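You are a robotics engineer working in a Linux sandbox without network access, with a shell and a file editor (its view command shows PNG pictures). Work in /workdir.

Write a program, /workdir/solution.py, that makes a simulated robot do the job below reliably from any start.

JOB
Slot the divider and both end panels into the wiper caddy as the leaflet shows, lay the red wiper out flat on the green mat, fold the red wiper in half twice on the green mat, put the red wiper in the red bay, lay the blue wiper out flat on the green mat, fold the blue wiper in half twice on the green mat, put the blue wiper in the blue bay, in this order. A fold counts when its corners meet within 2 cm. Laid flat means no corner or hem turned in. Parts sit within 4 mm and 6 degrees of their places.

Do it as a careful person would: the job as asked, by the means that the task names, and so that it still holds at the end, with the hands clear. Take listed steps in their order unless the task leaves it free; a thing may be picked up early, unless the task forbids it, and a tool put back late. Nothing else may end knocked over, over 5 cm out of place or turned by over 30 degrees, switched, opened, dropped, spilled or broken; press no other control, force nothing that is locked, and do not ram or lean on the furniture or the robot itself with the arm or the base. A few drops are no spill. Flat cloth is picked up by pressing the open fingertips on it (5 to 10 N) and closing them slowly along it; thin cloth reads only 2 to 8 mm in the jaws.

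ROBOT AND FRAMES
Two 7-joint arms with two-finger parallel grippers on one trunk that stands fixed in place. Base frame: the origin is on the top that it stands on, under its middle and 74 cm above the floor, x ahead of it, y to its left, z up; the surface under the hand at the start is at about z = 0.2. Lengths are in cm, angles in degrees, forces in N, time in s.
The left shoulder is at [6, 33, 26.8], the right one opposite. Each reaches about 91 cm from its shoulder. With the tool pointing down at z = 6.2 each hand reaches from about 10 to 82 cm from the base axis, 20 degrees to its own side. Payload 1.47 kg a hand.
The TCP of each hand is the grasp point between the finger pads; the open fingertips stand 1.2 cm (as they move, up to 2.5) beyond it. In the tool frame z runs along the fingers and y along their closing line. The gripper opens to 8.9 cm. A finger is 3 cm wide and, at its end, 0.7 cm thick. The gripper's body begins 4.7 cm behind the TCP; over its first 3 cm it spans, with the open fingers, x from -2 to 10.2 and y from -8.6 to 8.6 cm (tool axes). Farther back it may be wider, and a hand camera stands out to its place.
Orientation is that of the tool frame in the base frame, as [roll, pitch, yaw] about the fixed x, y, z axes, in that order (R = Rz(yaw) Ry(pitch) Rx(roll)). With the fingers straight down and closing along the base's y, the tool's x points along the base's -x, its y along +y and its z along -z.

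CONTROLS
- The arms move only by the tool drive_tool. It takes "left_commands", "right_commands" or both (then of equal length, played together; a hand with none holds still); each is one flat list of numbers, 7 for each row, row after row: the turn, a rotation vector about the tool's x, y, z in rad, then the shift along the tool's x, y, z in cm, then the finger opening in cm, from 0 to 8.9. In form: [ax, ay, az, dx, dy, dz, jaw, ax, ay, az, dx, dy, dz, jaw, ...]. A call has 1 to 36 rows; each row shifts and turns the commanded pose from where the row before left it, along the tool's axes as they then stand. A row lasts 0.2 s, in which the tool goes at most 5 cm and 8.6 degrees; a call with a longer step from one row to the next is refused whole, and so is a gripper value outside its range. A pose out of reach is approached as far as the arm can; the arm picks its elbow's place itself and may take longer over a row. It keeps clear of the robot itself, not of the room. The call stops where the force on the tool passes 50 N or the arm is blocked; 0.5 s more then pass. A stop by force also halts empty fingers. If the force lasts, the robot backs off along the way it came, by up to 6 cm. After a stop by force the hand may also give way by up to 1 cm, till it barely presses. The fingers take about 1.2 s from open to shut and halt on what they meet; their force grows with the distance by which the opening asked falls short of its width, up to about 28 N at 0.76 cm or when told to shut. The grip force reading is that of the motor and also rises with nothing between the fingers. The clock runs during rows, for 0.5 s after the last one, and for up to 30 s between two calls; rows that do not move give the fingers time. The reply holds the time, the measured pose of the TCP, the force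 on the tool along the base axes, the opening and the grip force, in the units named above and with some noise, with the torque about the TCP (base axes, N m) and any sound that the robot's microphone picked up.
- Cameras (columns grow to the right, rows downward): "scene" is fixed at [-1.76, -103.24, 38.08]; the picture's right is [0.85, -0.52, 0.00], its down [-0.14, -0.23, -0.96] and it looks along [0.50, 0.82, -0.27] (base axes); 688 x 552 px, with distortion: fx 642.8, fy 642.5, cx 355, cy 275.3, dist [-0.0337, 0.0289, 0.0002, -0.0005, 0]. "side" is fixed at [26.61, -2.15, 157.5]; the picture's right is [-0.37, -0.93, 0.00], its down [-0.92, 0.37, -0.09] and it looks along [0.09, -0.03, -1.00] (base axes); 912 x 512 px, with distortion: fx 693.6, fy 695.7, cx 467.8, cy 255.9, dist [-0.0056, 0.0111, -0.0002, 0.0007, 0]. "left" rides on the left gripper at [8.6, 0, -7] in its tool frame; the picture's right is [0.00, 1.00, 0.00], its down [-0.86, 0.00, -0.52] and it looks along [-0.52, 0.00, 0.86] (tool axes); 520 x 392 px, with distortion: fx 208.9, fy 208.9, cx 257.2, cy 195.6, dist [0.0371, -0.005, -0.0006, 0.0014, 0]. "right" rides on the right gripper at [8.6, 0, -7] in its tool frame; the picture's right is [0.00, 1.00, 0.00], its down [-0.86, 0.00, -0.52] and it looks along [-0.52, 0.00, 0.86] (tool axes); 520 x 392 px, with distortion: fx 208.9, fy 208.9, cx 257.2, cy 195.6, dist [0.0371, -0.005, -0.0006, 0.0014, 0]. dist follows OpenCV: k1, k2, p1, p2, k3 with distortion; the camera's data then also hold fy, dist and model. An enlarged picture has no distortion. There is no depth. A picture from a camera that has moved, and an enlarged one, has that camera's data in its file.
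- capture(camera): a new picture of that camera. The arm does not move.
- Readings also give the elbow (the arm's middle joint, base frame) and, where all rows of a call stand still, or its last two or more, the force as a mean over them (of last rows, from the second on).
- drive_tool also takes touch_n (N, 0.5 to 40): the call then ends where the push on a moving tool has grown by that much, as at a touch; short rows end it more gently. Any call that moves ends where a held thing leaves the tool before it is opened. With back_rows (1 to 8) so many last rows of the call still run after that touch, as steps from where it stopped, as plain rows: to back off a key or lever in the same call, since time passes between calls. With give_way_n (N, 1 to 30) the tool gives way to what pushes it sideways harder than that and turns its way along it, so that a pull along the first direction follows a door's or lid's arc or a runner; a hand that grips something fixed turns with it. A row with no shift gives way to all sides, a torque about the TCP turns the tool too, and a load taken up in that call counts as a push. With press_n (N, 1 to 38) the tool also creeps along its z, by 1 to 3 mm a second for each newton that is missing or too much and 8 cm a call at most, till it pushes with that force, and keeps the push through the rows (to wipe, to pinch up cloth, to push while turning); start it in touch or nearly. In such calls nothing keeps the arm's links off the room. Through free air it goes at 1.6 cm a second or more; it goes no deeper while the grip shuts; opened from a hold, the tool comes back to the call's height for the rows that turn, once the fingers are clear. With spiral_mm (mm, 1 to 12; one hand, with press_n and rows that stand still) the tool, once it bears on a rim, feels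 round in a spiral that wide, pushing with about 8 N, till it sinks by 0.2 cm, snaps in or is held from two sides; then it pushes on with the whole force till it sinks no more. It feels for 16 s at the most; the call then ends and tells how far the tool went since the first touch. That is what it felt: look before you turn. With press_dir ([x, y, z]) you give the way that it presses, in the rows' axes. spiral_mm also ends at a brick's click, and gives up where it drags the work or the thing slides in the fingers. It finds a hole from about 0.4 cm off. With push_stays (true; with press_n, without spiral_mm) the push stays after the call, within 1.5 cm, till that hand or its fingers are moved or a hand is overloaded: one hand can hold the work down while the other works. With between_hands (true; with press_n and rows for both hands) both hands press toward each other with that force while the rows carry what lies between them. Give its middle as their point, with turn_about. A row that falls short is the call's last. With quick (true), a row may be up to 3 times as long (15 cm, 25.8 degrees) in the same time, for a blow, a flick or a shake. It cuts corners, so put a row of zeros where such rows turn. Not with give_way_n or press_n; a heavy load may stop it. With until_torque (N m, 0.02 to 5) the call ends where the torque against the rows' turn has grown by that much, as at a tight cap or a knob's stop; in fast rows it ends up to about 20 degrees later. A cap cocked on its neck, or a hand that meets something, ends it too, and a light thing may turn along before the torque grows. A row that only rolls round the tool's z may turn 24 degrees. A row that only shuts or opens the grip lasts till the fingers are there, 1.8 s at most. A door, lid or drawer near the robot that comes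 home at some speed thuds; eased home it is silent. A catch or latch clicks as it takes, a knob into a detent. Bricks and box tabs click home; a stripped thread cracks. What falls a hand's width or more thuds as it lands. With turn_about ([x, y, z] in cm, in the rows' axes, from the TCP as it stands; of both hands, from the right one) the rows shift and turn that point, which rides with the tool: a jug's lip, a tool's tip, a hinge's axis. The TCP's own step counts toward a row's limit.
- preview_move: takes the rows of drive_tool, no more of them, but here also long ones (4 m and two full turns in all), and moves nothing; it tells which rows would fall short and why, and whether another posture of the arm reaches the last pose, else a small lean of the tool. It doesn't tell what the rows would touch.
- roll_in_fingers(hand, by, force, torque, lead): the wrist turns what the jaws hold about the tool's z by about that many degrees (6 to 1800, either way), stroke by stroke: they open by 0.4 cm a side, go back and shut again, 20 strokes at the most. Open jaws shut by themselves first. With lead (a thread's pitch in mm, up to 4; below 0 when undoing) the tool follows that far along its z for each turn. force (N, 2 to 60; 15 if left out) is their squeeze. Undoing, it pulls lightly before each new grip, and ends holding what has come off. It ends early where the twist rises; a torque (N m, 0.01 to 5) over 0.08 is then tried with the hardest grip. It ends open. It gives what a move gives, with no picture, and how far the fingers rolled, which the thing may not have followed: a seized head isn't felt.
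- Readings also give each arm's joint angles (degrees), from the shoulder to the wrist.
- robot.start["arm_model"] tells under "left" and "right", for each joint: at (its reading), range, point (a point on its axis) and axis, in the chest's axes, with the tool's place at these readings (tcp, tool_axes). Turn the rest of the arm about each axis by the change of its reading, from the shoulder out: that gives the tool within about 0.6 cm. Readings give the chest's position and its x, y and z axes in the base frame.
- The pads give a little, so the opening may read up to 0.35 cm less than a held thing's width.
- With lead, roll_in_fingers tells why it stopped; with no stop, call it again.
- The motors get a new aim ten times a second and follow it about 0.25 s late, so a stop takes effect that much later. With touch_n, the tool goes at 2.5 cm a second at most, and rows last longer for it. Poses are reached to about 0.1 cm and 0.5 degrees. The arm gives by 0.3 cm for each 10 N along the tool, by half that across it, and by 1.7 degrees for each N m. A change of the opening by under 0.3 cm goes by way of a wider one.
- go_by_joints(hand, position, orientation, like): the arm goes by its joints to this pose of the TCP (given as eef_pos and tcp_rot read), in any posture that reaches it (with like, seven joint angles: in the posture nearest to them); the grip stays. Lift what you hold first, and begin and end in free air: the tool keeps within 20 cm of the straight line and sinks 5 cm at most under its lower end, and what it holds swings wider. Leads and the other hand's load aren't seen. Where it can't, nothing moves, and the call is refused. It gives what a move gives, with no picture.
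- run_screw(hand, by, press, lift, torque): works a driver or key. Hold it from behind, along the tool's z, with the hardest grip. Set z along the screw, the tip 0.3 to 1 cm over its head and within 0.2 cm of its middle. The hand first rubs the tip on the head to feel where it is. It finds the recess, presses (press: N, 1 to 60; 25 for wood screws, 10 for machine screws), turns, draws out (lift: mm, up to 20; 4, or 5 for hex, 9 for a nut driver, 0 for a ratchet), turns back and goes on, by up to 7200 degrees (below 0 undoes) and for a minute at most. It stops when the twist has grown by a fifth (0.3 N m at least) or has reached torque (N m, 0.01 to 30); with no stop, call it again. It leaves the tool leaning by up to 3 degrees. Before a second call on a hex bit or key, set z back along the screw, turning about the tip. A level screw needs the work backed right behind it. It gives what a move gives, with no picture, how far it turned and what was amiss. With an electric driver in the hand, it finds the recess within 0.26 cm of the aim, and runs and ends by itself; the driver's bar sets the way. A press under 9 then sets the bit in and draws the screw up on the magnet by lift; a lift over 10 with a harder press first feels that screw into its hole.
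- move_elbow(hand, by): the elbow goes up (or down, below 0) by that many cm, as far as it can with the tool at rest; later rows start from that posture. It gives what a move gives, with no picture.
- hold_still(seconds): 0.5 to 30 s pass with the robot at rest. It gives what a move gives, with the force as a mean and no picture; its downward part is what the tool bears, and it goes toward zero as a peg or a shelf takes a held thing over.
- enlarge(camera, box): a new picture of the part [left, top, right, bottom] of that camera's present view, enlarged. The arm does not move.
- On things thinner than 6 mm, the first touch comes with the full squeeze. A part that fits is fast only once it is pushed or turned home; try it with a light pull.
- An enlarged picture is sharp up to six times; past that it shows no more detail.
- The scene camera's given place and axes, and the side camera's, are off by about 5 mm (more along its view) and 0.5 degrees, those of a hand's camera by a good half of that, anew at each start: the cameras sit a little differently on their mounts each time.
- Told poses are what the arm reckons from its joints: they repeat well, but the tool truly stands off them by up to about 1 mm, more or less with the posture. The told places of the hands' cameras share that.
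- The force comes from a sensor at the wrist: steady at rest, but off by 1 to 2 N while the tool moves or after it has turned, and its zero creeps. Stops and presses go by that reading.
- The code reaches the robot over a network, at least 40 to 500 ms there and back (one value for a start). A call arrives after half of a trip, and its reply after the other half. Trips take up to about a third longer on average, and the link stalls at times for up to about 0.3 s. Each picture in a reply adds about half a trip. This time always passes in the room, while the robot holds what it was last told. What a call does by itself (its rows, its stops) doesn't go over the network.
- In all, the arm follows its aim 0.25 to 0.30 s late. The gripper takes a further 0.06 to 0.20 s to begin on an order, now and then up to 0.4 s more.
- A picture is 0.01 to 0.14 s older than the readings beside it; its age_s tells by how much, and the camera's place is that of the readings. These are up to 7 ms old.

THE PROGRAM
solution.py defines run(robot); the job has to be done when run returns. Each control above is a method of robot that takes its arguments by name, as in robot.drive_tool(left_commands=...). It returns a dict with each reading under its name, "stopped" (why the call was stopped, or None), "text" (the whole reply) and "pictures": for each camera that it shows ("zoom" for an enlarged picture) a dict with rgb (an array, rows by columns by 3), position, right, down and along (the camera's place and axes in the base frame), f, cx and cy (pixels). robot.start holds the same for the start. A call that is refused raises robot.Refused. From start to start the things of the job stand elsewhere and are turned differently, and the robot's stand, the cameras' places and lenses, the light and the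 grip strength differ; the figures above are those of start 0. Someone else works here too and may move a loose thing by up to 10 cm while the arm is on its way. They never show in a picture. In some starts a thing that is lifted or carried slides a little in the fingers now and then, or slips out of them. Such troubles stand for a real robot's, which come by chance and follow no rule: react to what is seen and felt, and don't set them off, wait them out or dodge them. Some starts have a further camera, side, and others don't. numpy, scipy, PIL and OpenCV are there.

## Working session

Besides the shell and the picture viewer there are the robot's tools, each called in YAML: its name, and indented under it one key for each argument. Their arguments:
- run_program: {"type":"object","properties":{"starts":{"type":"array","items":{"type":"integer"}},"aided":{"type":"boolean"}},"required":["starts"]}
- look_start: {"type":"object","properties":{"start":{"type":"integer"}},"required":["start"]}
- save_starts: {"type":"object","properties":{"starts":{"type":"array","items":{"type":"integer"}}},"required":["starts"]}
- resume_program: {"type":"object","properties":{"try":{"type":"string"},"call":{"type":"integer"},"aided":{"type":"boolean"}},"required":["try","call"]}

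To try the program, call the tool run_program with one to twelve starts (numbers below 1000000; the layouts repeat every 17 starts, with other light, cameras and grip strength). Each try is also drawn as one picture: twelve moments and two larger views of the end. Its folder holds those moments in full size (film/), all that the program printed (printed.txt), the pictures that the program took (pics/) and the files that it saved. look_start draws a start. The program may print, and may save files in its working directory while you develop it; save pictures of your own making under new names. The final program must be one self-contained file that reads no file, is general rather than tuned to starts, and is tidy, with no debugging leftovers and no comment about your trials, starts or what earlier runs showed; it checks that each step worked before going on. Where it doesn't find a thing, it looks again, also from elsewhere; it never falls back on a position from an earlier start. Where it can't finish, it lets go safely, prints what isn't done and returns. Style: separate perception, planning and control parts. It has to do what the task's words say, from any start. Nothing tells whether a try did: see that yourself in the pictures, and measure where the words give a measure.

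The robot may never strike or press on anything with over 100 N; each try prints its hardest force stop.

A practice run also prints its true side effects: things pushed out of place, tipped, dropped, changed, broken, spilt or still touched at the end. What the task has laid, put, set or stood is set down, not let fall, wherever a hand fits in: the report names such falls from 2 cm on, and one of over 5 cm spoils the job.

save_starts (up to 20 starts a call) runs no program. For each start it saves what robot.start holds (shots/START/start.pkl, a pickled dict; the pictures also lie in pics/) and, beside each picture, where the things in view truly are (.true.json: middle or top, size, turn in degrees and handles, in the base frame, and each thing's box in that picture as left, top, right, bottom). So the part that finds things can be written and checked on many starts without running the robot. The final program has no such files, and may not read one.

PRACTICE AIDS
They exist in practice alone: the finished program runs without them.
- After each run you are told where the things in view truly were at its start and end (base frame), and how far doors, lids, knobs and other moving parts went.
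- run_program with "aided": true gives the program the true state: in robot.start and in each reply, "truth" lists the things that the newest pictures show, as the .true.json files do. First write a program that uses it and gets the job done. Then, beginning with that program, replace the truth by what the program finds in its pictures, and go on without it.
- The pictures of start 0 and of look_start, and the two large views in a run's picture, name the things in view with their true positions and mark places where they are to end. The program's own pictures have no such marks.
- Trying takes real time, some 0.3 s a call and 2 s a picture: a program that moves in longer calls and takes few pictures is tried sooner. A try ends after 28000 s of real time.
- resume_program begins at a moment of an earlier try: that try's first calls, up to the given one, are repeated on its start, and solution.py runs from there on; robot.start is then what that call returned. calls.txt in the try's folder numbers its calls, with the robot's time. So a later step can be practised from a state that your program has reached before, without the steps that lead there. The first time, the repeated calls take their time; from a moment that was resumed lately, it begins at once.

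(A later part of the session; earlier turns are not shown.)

```bash
cd /workdir && cat src/f_rig.py
```

```text
# ---------------------------------------------------------------- control: arms and cameras

ZOOM_BOX = [90, 0, 430, 256]
PINCH_PRESS = 7.0
ARMS_APART = 2.4


def rows_of(poses):
    rows = []
    for a, b in zip(poses, poses[1:]):
        back = attitude(a).inv()
        rows += [*(back * attitude(b)).as_rotvec(), *back.apply(b[:3] - a[:3]), np.clip(b[6], 0, OPEN)]
    return [float(value) for value in rows]


class Rig:
    """Moves the arms through poses, and takes pictures."""

    def __init__(self, robot):
        self.robot, self.reply, self.at = robot, robot.start, {}
        self.errors = {hand: np.zeros(6) for hand in HANDS}
        self.eyes = [hand for hand in ("right", "left") if is_usable(robot.start["pictures"][hand])]
        for hand in HANDS:
            winding = SIDE[hand] * (180 + self.reply[hand + "_joint angles"][6])
            self.at[hand] = pose((0, 0), 0, azimuth(hand, self.reply[hand + "_eef_pos"]) + winding,
                                 min(OPEN, self.opening(hand)))
            self.at[hand] = self.measured(hand)

    def measured(self, hand):
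        rotation = Rotation.from_euler("xyz", self.reply[hand + "_tcp_rot"], degrees=True)
        return pose_from(self.reply[hand + "_eef_pos"], rotation, self.at[hand])

    def opening(self, hand):
        return self.reply[hand + "_opening"]

    def wrench(self, hand):
        """The force (N) and the torque (N cm) on a tool."""
        return np.array([self.reply[hand + "_force"], 100 * np.asarray(self.reply[hand + "_moment"])])

    def holds(self, hand):
        return self.at[hand][6] == 0 and self.opening(hand) > 0.08

    def steps(self, paths, speed, turn, rows=0):
        """The paths, cut into steps that the hands take together."""
        poses = {hand: [self.at[hand]] for hand in paths}
        for goals in zip(*(np.atleast_2d(path) for path in paths.values())):
            gaps = [goal - poses[hand][-1] for hand, goal in zip(paths, goals)]
            count = max(max(norm(gap[:3]) / speed, (abs(gap[3]) + norm(gap[4:6])) / turn, abs(gap[6]) / OPEN) for gap in gaps)
            count = max(rows, int(np.ceil(count - 1e-3)))
            for hand, gap, goal in zip(paths, gaps, goals):
                poses[hand] += [goal - gap * k / count for k in reversed(range(count))]
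        return {hand: path if len(path) > 1 else path * 2 for hand, path in poses.items()}

    def apart(self, paths):
        """How near the arms come to each other on the paths; starting out from nearer than usual is allowed for."""
        poses = self.steps(paths, speed=4.0, turn=15.0)
        gaps = [clearance({**self.at, **dict(zip(poses, step))}) for step in zip(*poses.values())]
        return min(gaps) + max(0.0, ARMS_APART + 0.3 - gaps[0])

    def can(self, paths):
        """Whether the arms reach all of the paths without meeting each other."""
        if self.apart(paths) < ARMS_APART:
            return False
        poses = self.steps(paths, speed=40.0, turn=70.0)
        try:
            reply = self.robot.preview_move(**{hand + "_commands": rows_of(poses[hand][:37]) for hand in paths})
        except self.robot.Refused:
            return False
        return "fall short" not in reply["text"]

    def move(self, paths, speed=4.5, turn=8.0, rows=0, **options):
        """Follow the paths; tells whether a wanted touch ended the move."""
        if self.apart(paths) < ARMS_APART / 2:
            raise Trouble("the arms would come too close to each other")
        poses = self.steps(paths, speed, turn, rows)
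        for first in range(0, len(next(iter(poses.values()))) - 1, 36):
            part = {hand: poses[hand][first:first + 37] for hand in paths}
            try:
                self.reply = self.robot.drive_tool(**{hand + "_commands": rows_of(part[hand]) for hand in part}, **options)
            except self.robot.Refused as refusal:
                raise Trouble(f"a move was refused: {refusal}") from refusal
            stopped, missed = self.reply["stopped"], False
            for hand in part:
                self.at[hand] = part[hand][-1].copy()
                there = self.measured(hand)
                off = norm(there[:3] - self.at[hand][:3]) > 1.2 or norm(there[3:6] - self.at[hand][3:6]) > 6
                missed |= off and "press_n" not in options
                if stopped or off or "press_n" in options:
                    self.at[hand] = there
            if stopped and "touch_n" in options and "left the tool" not in stopped:
                return True
            if stopped or missed:
                raise Trouble(stopped or "a pose was out of reach")
        return False

    def shift(self, hands, xy=(0.0, 0.0), dz=0.0, z=None, jaw=None, **options):
        return self.move({hand: moved(self.at[hand], xy, dz, z, jaw) for hand in hands}, **options)

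    def routes(self, goals, height=TRAVEL_HEIGHT):
        """Paths to the goals: straight, or by way of each arm's own side where that keeps the arms apart."""
        options = [{hand: route(hand, self.at[hand], goal, height, aside) for hand, goal in goals.items()}
                   for aside in (0.0, 14.0)]
        return max(options, key=lambda paths: round(min(self.apart(paths), ARMS_APART + 2), 1))

    def travel(self, goals, height=TRAVEL_HEIGHT):
        self.move(self.routes(goals, height))

    def make_room(self, hand, places):
        """Take the other hand out of the way if it is near any of the places."""
        other = OTHER[hand]
        nearest = max(SIDE[other] * place[1] for place in [self.at[hand], *places])
        if SIDE[other] * self.at[other][1] - nearest < 30 and norm(self.at[other][:2] - resting(other)[:2]) > 3:
            rest = resting(other)
            rest[3] = np.clip(self.at[other][3], rest[3] - 90, rest[3] + 90)
            self.travel({other: rest})

    def view(self, hand, box=ZOOM_BOX):
        if box is None:
            return View(self.robot.capture(camera=hand)["pictures"][hand], hand, self.errors[hand])
        return View(self.robot.enlarge(camera=hand, box=list(box))["pictures"]["zoom"], hand, self.errors[hand])

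    def look(self, table, target, height, yaws=(0, 90, 180, 270), hands=HANDS, box=ZOOM_BOX):
        """A picture of a place from above, by the camera that gets there most easily."""
        options = []
        for hand, yaw in itertools.product([h for h in self.eyes if h in hands] or self.eyes, yaws):
            p = viewpoint(hand, np.asarray(target, float), height, yaw)
            if table.roomy(p) and twist(hand, p) < 165:
                cost = (norm(p[:3] - self.at[hand][:3]) / 20 + abs(p[3] - self.at[hand][3]) / 40
                        + abs(norm(p[4:6]) - LOOK_PITCH) / 2 + max(0, twist(hand, p) - 130) / 10)
                options.append((cost, hand, p))
        for _, hand, p in sorted(options, key=lambda option: option[0]):
            self.make_room(hand, [p])
            if self.can(self.routes({hand: p})):
                self.travel({hand: p})
                self.shift([hand])
                return self.view(hand, box)
        raise Trouble("no camera gets a view of the place")

    # ------------------------------------------------------------ control: panels in the fingers

    def take_panel(self, hand, grip):
        self.travel({hand: moved(grip, dz=7.0)})
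        if self.move({hand: grip}, speed=1.0, touch_n=8.0):
            raise Trouble("the fingers met something at a panel")
        self.shift([hand], jaw=0.0)
        self.shift([hand], rows=2)
        if not self.holds(hand):
            raise Trouble("the fingers missed a panel")

    def release_panel(self, hand):
        self.shift([hand], jaw=2.5, rows=5)
        self.shift([hand], dz=9.0)

    def carry_panel(self, hand, goal, height):
        """Carry the held panel over to a pose and lower it there; tells whether it met something on the way down."""
        self.move({hand: route(hand, self.at[hand], goal, height)[:-1]}, speed=2.5, turn=6.0)
        self.shift([hand], rows=2)
        return self.move({hand: goal}, speed=0.5, touch_n=5.0)

    def slot_panel(self, hand, way):
        """Take the held panel along its way into a slot; tells whether it got all the way down."""
        if self.carry_panel(hand, way[0], way[-1][2] + 1.0 + CARRY_OVER) or self.move({hand: way[1]}, speed=0.3, touch_n=4.0):
            return False
        free, bottom = self.wrench(hand), way[-1]
        self.move({hand: way[2]}, rows=4, touch_n=8.0)
        self.move({hand: way[3:5]}, turn=1.0)
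        for _ in range(5):
            self.move({hand: bottom}, speed=0.4, touch_n=7.0)
            to_go = self.at[hand][2] - bottom[2] - 1.0
            if not 0.4 < to_go < 3.9:
                break
            ease = np.clip(0.02 * (self.wrench(hand) - free)[0, :2], -0.15, 0.15)
            self.shift([hand], ease, dz=0.1)
            bottom = moved(self.at[hand], z=bottom[2])
        return to_go < 0.8

    def stand_panel(self, hand, place):
        """Stand the held panel on the table again."""
        self.carry_panel(hand, moved(place, dz=3.0, jaw=0.0), place[2] + CARRY_OVER)
        self.move({hand: moved(place, dz=-1.0, jaw=0.0)}, speed=0.4, touch_n=8.0)
        self.release_panel(hand)

    # ------------------------------------------------------------ control: cloth in the fingers

    def touch_down(self, grips, force=PINCH_PRESS):
        """Set the fingertips on the cloth and press."""
        self.travel({hand: moved(p, dz=6.0) for hand, p in grips.items()})
        self.move({hand: [moved(p, dz=1.5), p] for hand, p in grips.items()}, speed=2.5, rows=2)
        self.shift(grips, rows=3, press_n=force)

    def pinch(self, grips, outward):
        """Pinch up the cloth; a hand that comes up empty tries again a little farther in."""
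        for deeper, wider in ((0.0, 0.0), (0.5, -0.6), (1.6, 1.4)):
            self.touch_down({hand: moved(p, -deeper * outward[hand], jaw=p[6] + wider) for hand, p in grips.items()})
            self.shift(grips, dz=-0.01, jaw=0.0, rows=9, press_n=PINCH_PRESS)
            grips = {hand: grips[hand] for hand in self.empty_handed(grips)}
            if not grips:
                return
            self.shift(grips, dz=2.0, jaw=3.0)
        raise Trouble("the pinch missed the cloth")

    def empty_handed(self, hands):
        """Lift a little; gives the hands that hold nothing."""
        self.shift(hands, rows=2)
        with contextlib.suppress(Trouble):
            self.shift(hands, dz=1.2, rows=3)
        return [hand for hand in hands if not self.holds(hand)]

    def sweep_up(self, hand, grip, outward):
        """Pinch with the inner finger at rest, so that the outer one pushes all layers of an edge up against it."""
        self.touch_down({hand: grip})
        shut = moved(self.at[hand], -outward * grip[6] / 2, jaw=0.0)
        shut[4:6] += leaning(outward, 2.5)
        self.move({hand: shut}, rows=10, press_n=7.0)
        if self.empty_handed([hand]):
            raise Trouble("the pinch missed the cloth")

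    def tauten(self, most, force=2.5):
        """Draw the hands apart till the cloth between them pulls; gives how far each one went."""
        gap = self.at["left"][:2] - self.at["right"][:2]
        self.move({hand: moved(self.at[hand], SIDE[hand] * most * unit(gap)) for hand in HANDS}, speed=0.3, touch_n=force)
        if not all(self.holds(hand) for hand in HANDS):
            raise Trouble("the wiper slipped from a hand")
        return (norm(self.at["left"][:2] - self.at["right"][:2]) - norm(gap)) / 2 - 0.1

    def release_cloth(self, hands):
        self.shift(hands, jaw=3.0, rows=4)
        self.shift(hands, dz=6.0)

    def smooth_out(self, outward, width):
        """Open on the mat, the inner finger at rest, so that the outer one irons the pinch flat."""
        self.shift(outward, rows=3, press_n=4.0)
        self.move({hand: moved(self.at[hand], way * width / 2, jaw=width) for hand, way in outward.items()},
                  rows=10, press_n=4.0)
        self.shift(outward, dz=6.0)

    def stroke(self, starts, ends):
        """Slide the uppermost layer of cloth with the fingertips."""
        self.touch_down(starts, force=4.0)
        self.move({hand: self.at[hand] + ends[hand] - starts[hand] for hand in starts}, speed=0.5, press_n=4.0)
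        self.shift(starts, dz=6.0)
```

```bash
cd /workdir && cat src/g_job.py
```

```text
# ---------------------------------------------------------------- the job: survey and assembly

class Job:
    def __init__(self, robot):
        self.rig, self.table = Rig(robot), Table()
        self.loose = []

    def retry(self, step, *arguments, tries=3):
        for attempt in range(tries):
            try:
                return step(*arguments)
            except Trouble as trouble:
                self.let_go()
                if attempt == tries - 1:
                    raise trouble

    def let_go(self):
        """Set down whatever the hands hold, open them and lift them clear."""
        rig = self.rig
        shut = [hand for hand in HANDS if rig.at[hand][6] < 2.0]
        holding = [hand for hand in shut if rig.opening(hand) > 0.08]
        steps = []
        if holding and self.table.mat:
            spot, _ = self.table.spot()
            middle = np.mean([rig.at[hand][:2] for hand in holding], 0)
            if max(rig.at[hand][2] for hand in holding) > 7:
                steps.append(lambda: rig.shift(holding, z=32.0, speed=2.5))
                steps.append(lambda: rig.shift(holding, spot.origin - middle, speed=2.5))
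            steps.append(lambda: rig.shift(holding, z=3.4, speed=0.5, touch_n=6.0))
        steps.append(lambda: shut and rig.shift(shut, jaw=3.5, rows=4))
        steps += [lambda hand=hand: rig.at[hand][2] < TRAVEL_HEIGHT and rig.shift([hand], z=TRAVEL_HEIGHT) for hand in HANDS]
        for step in steps:
            try:
                step()
            except Trouble:
                continue

    def survey(self):
        """Find the caddy, and by its labels the true place of each hand's camera."""
        rig, table, views = self.rig, self.table, []
        rig.travel({hand: viewpoint(hand, np.array([34.0, 30.0 * SIDE[hand]]), 44, 20 * SIDE[hand])
                    for hand in HANDS}, height=30.0)
        sightings = itertools.chain(
            (rig.view(hand, None) for hand in rig.eyes),
            (rig.look(table, (36.0, y), 44, box=None) for y in (-45.0, -15.0, 15.0, 45.0)))
        table.caddy = next(filter(None, map(find_caddy, sightings)), None)
        if table.caddy is None:
            raise Trouble("the caddy was not found")
        for hand in rig.eyes:
            stations = ((90, 27), (180, 36), (270, 27)) if hand == rig.eyes[0] else ((90, 32),)
            for turn, height in stations:
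                try:
                    views.append(rig.look(table, table.caddy.origin, height, [table.caddy.angle + SIDE[hand] * turn], [hand]))
                except Trouble:
                    continue
                if len(views) == 1:
                    table.caddy = find_caddy(views[0]) or table.caddy
        table.caddy, errors = fit_caddy(views, table.caddy, hands=sorted({view.hand for view in views}))
        rig.errors.update(errors)

    def look_over_mat(self, shift=0.0):
        """Measure the mat and find the panels that stand about."""
        rig, table = self.rig, self.table
        views = [rig.look(table, table.caddy.out([-9.0 + shift, 27.0 + 5 * k]), 40,
                          [table.caddy.angle + turn, table.caddy.angle + turn + 180], box=None)
                 for k, turn in enumerate((270, 0))]
        table.mat = find_mat(views, table.caddy)
        self.loose = find_panels(views, table.beside_caddy)

    def choose_panel(self, kind, slot):
        """A standing panel of a kind; for the far slot the farther one of two."""
        for shift in (0.0, -8.0, 6.0, -14.0, None):
            standing = [p for p in self.loose if p.score > 0.42]
            fitting = [p for p in standing if p.kind == kind]
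            if fitting and (shift is None or sum(p.kind == "divider" for p in standing) == (kind == "divider")):
                return max(fitting[:2 if slot > 0 else 1], key=lambda p: p.frame.origin[0])
            if shift is not None:
                with contextlib.suppress(Trouble):
                    self.look_over_mat(shift)
        raise Trouble(f"no standing {kind} was found")

    def inspect(self, hand, panel, yaw):
        """Look down on a panel; gives it as it stands now."""
        view = self.rig.look(self.table, panel.frame.origin - 2.5 * along(yaw), panel.top + 19.0,
                             [yaw, yaw + 180, yaw + 90, yaw - 90], [hand])
        return measure_panel(view, panel)

    def is_seated(self, kind, slot):
        """Look into the caddy, take up where it stands now, and tell whether the panel sits in its slot."""
        rig, table = self.rig, self.table
        view = rig.look(table, table.caddy.out([0.5 * slot, 0.0]), 33.0, [table.caddy.angle + 90, table.caddy.angle + 270])
        caddy = follow_caddy(view, table.caddy, "red" if slot < 0 else "blue")
        table.caddy, _ = fit_caddy([view], caddy)
        goal = seated(table, kind, slot)
        found = measure_panel(view, goal)
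        return (found.score > 0.3 and norm(found.frame.origin - goal.frame.origin) < 0.6
                and abs(wrap(found.frame.angle - goal.frame.angle, 180)) < 3)

    def plan_transfer(self, panel, goal, others, ends):
        """The hand, its hold on the panel, its pose at the pick and its way to the goal."""
        rig = self.rig
        for (hand, take, put, pitch, offset), end in itertools.product(transfers(self.table, panel, goal, others), ends):
            pick, place = panel_grip(hand, panel, take, pitch, offset), panel_grip(hand, goal, put, pitch, offset)
            way = way_into_slot(place, goal, end) if end else [place]
            rig.make_room(hand, [pick, place])
            if rig.can({hand: route(hand, rig.at[hand], pick) + route(hand, pick, way[0], place[2] + CARRY_OVER) + way[1:]}):
                return hand, (take, pitch, offset), pick, way
        return None

    def pick_up(self, panel, hand, hold, pick, way):
        """Look at the panel once more and take it; gives the pose of the pick."""
        panel = self.inspect(hand, panel, pick[3])
        if panel.score < 0.42:
            raise Trouble(f"the {panel.kind} has been moved")
        pick = panel_grip(hand, panel, *hold)
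        self.rig.make_room(hand, [pick, way[0]])
        self.rig.take_panel(hand, pick)
        return pick

    def clear_round(self, panel, others):
        """Stand the nearest of the other panels elsewhere."""
        for other in sorted(others, key=panel.distance):
            rest = [p for p in [panel, *others] if p is not other]
            plan = panel.distance(other) < 10 and self.plan_transfer(other, set_aside(self.table, other, rest), rest, (0,))
            if plan:
                self.pick_up(other, *plan)
                self.rig.stand_panel(plan[0], plan[3][0])
                return
        raise Trouble(f"the {panel.kind} is out of reach")

    def insert(self, kind, slot, ends):
        rig, panel = self.rig, self.choose_panel(kind, slot)
        others, self.loose = [p for p in self.loose if p is not panel and p.score > 0.42], []
        plan = self.plan_transfer(panel, seated(self.table, kind, slot), others, ends)
        if plan is None:
            self.clear_round(panel, others)
            return
        hand, way, pick = plan[0], plan[3], self.pick_up(panel, *plan)
        if not rig.slot_panel(hand, way):
            rig.stand_panel(hand, pick)
            raise Trouble(f"the {kind} does not go into its slot")
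        rig.release_panel(hand)
        self.loose = others

    def fit_panel(self, kind, slot):
        for ends in ((1, -1), (-1, 1)) * 3:
            try:
                self.insert(kind, slot, ends)
            except Trouble:
                self.let_go()
            if self.retry(self.is_seated, kind, slot):
                return
        raise Trouble(f"a {kind} is not in its slot")

    def assemble(self):
        for kind, slot in SLOTS:
            self.fit_panel(kind, slot)

    # ------------------------------------------------------------ the job: laying a wiper flat

    def see_wiper(self, colour):
        """The wiper's outline from above, looked for round the mat if it is not where it was."""
        rig, table = self.rig, self.table
        spot, _ = table.spot()
        beside = [table.mat.frame.out([x, 14.0]) for x in (12.0, 26.0)]
        places = [table.sighted[colour]] if colour in table.sighted else []
        for place in places + beside + [spot.origin, table.mat.frame.out([15.0, 30.0])]:
            outline = None
            for height in (40, 40, 48):
                try:
                    view = rig.look(table, place, height, spot.angle + np.arange(0, 360, 90), box=None)
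                except Trouble:
                    break
                outline = find_wiper(view, colour, table.beside_caddy)
                if outline is None:
                    break
                if outline.whole and norm(outline.middle - place) < 8:
                    outline = find_wiper(rig.view(view.hand, view.box_round(outline)), colour, table.beside_caddy) or outline
                    break
                place = outline.middle
            if outline is not None:
                table.sighted[colour] = outline.middle
                return outline
        raise Trouble(f"the {colour} wiper was not found")

    def workable(self, grips, paths):
        """Whether both hands get to their grips and along their paths."""
        rig, table = self.rig, self.table
        poses = [(hand, p) for hand in HANDS for p in [grips[hand], *paths[hand]]]
        if not all(table.roomy(p) and twist(hand, p) < 174 for hand, p in poses):
            return False
        routes = rig.routes({hand: moved(p, dz=6.0) for hand, p in grips.items()})
        return rig.can({hand: routes[hand] + [grips[hand]] + paths[hand] for hand in HANDS})

    def draw_out(self, colour, tips):
        """Hang the wiper from one tip and lay it out along the mat; gives the way to the end that trailed."""
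        rig, table = self.rig, self.table
        for pinch in map(tip_pinch, tips):
            options = []
            for hand, flip, direction in itertools.product(HANDS, (90, -90), (1, -1)):
                yaw = wound(hand, pinch.place, heading(pinch.outward) + flip)
                grip = pose(pinch.place, TIP_ON_CLOTH, yaw, pinch.width)
                way = kite_way(table, hand, grip, pinch.outward, direction)
                if strain(hand, grip) == 0 and all(table.roomy(p) and twist(hand, p) < 160 for p in [grip, *way]):
                    cost = (abs(way[-1][3] - yaw) + abs(yaw - rig.at[hand][3]) + 3 * norm(way[3][4:6])
                            + 10 * norm(way[-1][4:6]) + 2 * norm(pinch.place - SHOULDER[hand]))
                    options.append((cost, hand, grip, way, direction * along(table.mat.frame.angle + 90)))
            for _, hand, grip, way, ahead in sorted(options, key=lambda option: option[0]):
                rig.make_room(hand, way)
                if rig.can({hand: route(hand, rig.at[hand], grip) + way}):
                    rig.pinch({hand: grip}, {hand: pinch.outward})
                    table.sighted[colour], table.trail = (way[4][:2] + way[-1][:2]) / 2, None
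                    rig.move({hand: way[:4]}, speed=3.5)
                    rig.move({hand: way[4:]}, speed=2.2)
                    rig.release_cloth([hand])
                    table.trail, table.furled = -ahead, True
                    return
        raise Trouble("no tip of the wiper is in reach")

    def plan_spread(self, first, second, is_hem):
        """The hold on two tips, the way to lay the wiper from them and its frame; None if the arms can't."""
        spot, room = self.table.spot(WIPER if is_hem else 1.4 * WIPER)
        options = abreast(pair_pinches(first, second, is_hem), spot.angle)
        for style, (hold, direction) in itertools.product(range(4), options):
            hold.spread = 0.0
            grips = hold.grips()
            if any(norm(p[4:6]) > 1 for p in grips.values()):
                continue
            way = laying_ways(room, direction if is_hem else 1, is_hem)[style]
            lifting = hold.lifting(spot, way[0][0], way[0][2])
            hold.spread = max(0.0, (24.0 if is_hem else 32.0) - hold.gap()) / 2
            laying = hold.paths(spot, way)
            if self.workable(grips, {hand: lifting[hand] + laying[hand] for hand in HANDS}):
                return hold, way, spot
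        return None

    def hang(self, hold, frame, x, lean=0.0):
        """Let the pinched wiper hang free and taut between the hands."""
        most, hold.spread = hold.spread + 2.0, 0.0
        paths = hold.lifting(frame, x, lean)
        self.rig.move({hand: path[:1] for hand, path in paths.items()}, speed=2.0)
        self.rig.move({hand: path[1:] for hand, path in paths.items()}, speed=2.5, turn=5.0)
        hold.spread = self.rig.tauten(most)

    def spread(self, colour, hold, way, spot):
        rig, table = self.rig, self.table
        rig.pinch(replace(hold, spread=0.0).grips(), hold.outward(hold.frame))
        table.sighted[colour], table.trail = spot.origin, None
        self.hang(hold, spot, way[0][0], way[0][2])
        rig.move(hold.paths(spot, way[1:]), speed=1.8)
        rig.release_cloth(HANDS)
        table.trail, table.furled = np.sign(way[0][0]) * along(spot.angle), False

    def slide_sheet(self, colour, sheet, by):
        """Draw an open wiper along by the corners of its leading hem, which also rolls out the trailing one."""
        spot, _ = self.table.spot()
        leading = {"left": 2, "right": 1} if by > 0 else {"left": 3, "right": 0}
        starts = {}
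        for hand, corner in ((hand, sheet.corners[k]) for hand, k in leading.items()):
            yaw = spot.angle + SIDE[hand] * (20 if by > 0 else 180)
            starts[hand] = fingertips_at(hand, corner.point + 2.9 * corner.inward, TIP_ON_CLOTH, yaw, 0.4)
        aside = np.clip(-spot.into(sheet.frame.origin)[1], -abs(by) / 4, abs(by) / 4)
        for part in (1.0, 0.7):
            way = part * np.array([by, aside]) @ spot.axes
            ends = {hand: eased(hand, moved(p, way + SIDE[hand] * DIVERGE * norm(way) * spot.axes[1])) for hand, p in starts.items()}
            if self.workable(starts, {hand: [ends[hand]] for hand in HANDS}):
                self.rig.stroke(starts, ends)
                self.table.sighted[colour] = sheet.frame.origin + way
                return
        raise Trouble("the hem of the wiper is out of reach")

    def slide_for(self, sheet):
        """How far to slide a wiper that lies open and square, to centre it or to roll out a hem; 0 if that is no use."""
        (spot, room), trail = self.table.spot(), self.table.trail
        if not sheet.open or abs(sheet.frame.angle - spot.angle) > 12:
            return 0.0
        x = spot.into([corner.point for corner in sheet.corners])[:, 0]
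        if sheet.flat:
            by = 0.3 - x.mean()
        elif sheet.size[1] < WIPER - 1.5:
            return 0.0
        elif sheet.size[0] > WIPER - 0.8:
            by = 2.5 * np.sign(sheet.dents[3] - sheet.dents[1])
        elif trail is not None:
            by = np.sign(trail[0]) * np.clip(1.3 * np.ptp(sheet.frame.axes[0] @ sheet.shortfall.T) + 1.0, 3.0, 7.0)
        else:
            return 0.0
        by = np.clip(by, -room - 3.5 - x.min(), room - 0.4 - x.max())
        return by if abs(by) > 0.9 else 0.0

    def hang_and_lay(self, colour, outline, setbacks):
        """Lay the wiper anew from two tips, or else from one; after a setback from other tips than before."""
        for _, *pair in tip_pairs(outline, self.table.trail, self.table.furled)[setbacks:setbacks + 4]:
            plan = self.plan_spread(*pair)
            if plan:
                self.spread(colour, *plan)
                return
        self.draw_out(colour, likely_corners(outline, self.table.trail, setbacks))

    def flatten(self, colour, rounds=24):
        """Work on the wiper till it lies flat on the mat; gives it as it lies."""
        table, slides, setbacks = self.table, 0, 0
        table.trail = None
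        for _ in range(rounds):
            by = 0.0
            try:
                outline = self.see_wiper(colour)
                sheet = read_sheet(outline)
                if sheet.flat and table.on_mat(outline) and abs(sheet.frame.angle - table.mat.frame.angle) < 12:
                    return sheet
                by = self.slide_for(sheet) if slides < 3 + sheet.flat else 0.0
                slides = slides + 1 if by else 0
                if by:
                    self.slide_sheet(colour, sheet, by)
                else:
                    self.hang_and_lay(colour, outline, setbacks)
                setbacks = 0
            except Trouble:
                self.let_go()
                slides, setbacks = (4, 0) if by else (slides, setbacks + 1)
        raise Trouble(f"the {colour} wiper does not come to lie flat")

    # ------------------------------------------------------------ the job: folding and stowing

    def landed_end(self, colour, hold, frame, width):
        """The frame of the hanging wiper's lower end, which lies on the mat near the given frame."""
        rig, corners = self.rig, {}
        rig.shift(HANDS)
        for hand in HANDS:
            side = np.sign(hold.offset(hand))
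            view = rig.view(hand if hand in rig.eyes else OTHER[hand], None)
            outline = find_wiper(view, colour, lambda xy: norm(xy - frame.out([8.0, 0.0])) < 30)
            if outline is None:
                raise Trouble("the wiper is not in sight")
            corners[side] = outline.farthest(along(frame.angle + 180 - 45 * side), frame.out([0, side * width / 2]), 8.0)
        if abs(norm(corners[1].point - corners[-1].point) - width) > 2.5:
            raise Trouble("the lower end of the wiper did not land straight")
        landed = edge_frame(corners[1], corners[-1])
        return Frame(landed.origin, frame.angle + wrap(landed.angle - frame.angle))

    def fold(self, colour, options, width, short):
        """Hang the wiper from one end, lay the lower half down and double the upper half back on it."""
        rig = self.rig
        for hold, frame in options:
            paths = hold.lifting(frame, 0.0), hold.paths(frame, FOLD_OUT + ((9.0, 3.4),))
            if self.workable(hold.grips(), {hand: paths[0][hand] + paths[1][hand] for hand in HANDS}):
                break
        else:
            raise Trouble("the hands do not reach the end of the wiper")
        self.take_end(hold)
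        self.table.sighted[colour] = frame.out([12.0, 0.0])
        self.hang(hold, frame, 0.0)
        rig.move(hold.paths(frame, FOLD_OUT), speed=1.5)
        end = self.landed_end(colour, hold, Frame(frame.out([6.0, 0.0]), frame.angle), width)
        pinch = hold.pinches["left"]
        rig.move(hold.paths(end, [(pinch.held - 0.3 + short + x, z) for x, z in FOLD_BACK]), speed=1.5)
        rig.smooth_out(hold.outward(end), pinch.width - 0.2)
        self.table.sighted[colour] = end.out([WIPER / 4, 0.0])
        return end

    def take_end(self, hold):
        self.rig.pinch(hold.grips(), hold.outward(hold.frame))

    def fold_once(self, colour, sheet):
        """Fold the near half over, or else the far one; gives the frame of the hems, with x toward the spine."""
        spot, room = self.table.spot()
        near, far = hem_holds(sheet.corners[3], sheet.corners[0]), hem_holds(sheet.corners[1], sheet.corners[2])
        ways = [(near, shift - room, 0) for shift in (1.5, -0.5, 3.5, -2.5)] + [(far, room - shift, 180) for shift in (3.5, 1.2)]
        options = [(hold, Frame(spot.out([x, 0.0]), spot.angle + turn)) for found, x, turn in ways for hold in found
                   if all(norm(p[4:6]) < 1 for p in hold.grips().values())]
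        return self.fold(colour, options, WIPER, STRIP)

    def fold_again(self, colour, outline, spineward):
        table = self.table
        mat, (low, high) = table.mat.frame, table.free_span()
        corners = outline.box(outline.turn())
        x, middle = mat.into(outline.middle)[0], mat.into([35.0, 0.0])[1]
        options = []
        for side, first, second in ((1, corners[2], corners[3]), (-1, corners[0], corners[1])):
            y = np.clip(middle + 12 * side, *((low + 28.0, high + 2.0) if side > 0 else (low + 1.0, high - 24.0)))
            frame = Frame(mat.out([x, y]), mat.angle - 90 * side)
            options += [(hold, frame) for hold in end_holds(first, second, spineward)
                        if all(strain(hand, p) == 0 and abs(norm(p[4:6]) - hold.pinches[hand].splay) < 0.5
                               for hand, p in hold.grips().items())]
        options.sort(key=lambda option: sum(pinch.splay ** 2 for pinch in option[0].pinches.values()))
        return self.fold(colour, options, norm(corners[2].point - corners[3].point), 0.0)

    def stow(self, colour, outline, outward):
        """Take the folded wiper by its spine and lay it into its bay."""
        rig, table = self.rig, self.table
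        corners = outline.box(outline.turn())
        first, second = max(zip(corners, corners[1:] + corners[:1]), key=lambda side: (side[0].point + side[1].point) @ outward)
        spine = edge_frame(first, second)
        outward = -along(spine.angle)
        for hand, grip, way, ahead in stowing_ways(table, colour, spine.origin, outward):
            rig.make_room(hand, way)
            if rig.can({hand: route(hand, rig.at[hand], grip) + way}):
                rig.sweep_up(hand, grip, outward)
                rig.move({hand: way[:2]}, speed=2.0)
                rig.move({hand: way[2:3]}, speed=2.0, turn=5.0)
                rig.move({hand: way[3:]}, speed=1.2)
                rig.shift([hand], 1.2 * ahead, jaw=3.0, rows=5)
                rig.shift([hand], z=TRAVEL_HEIGHT + 3)
                return
        raise Trouble(f"the {colour} bay is out of reach")
```

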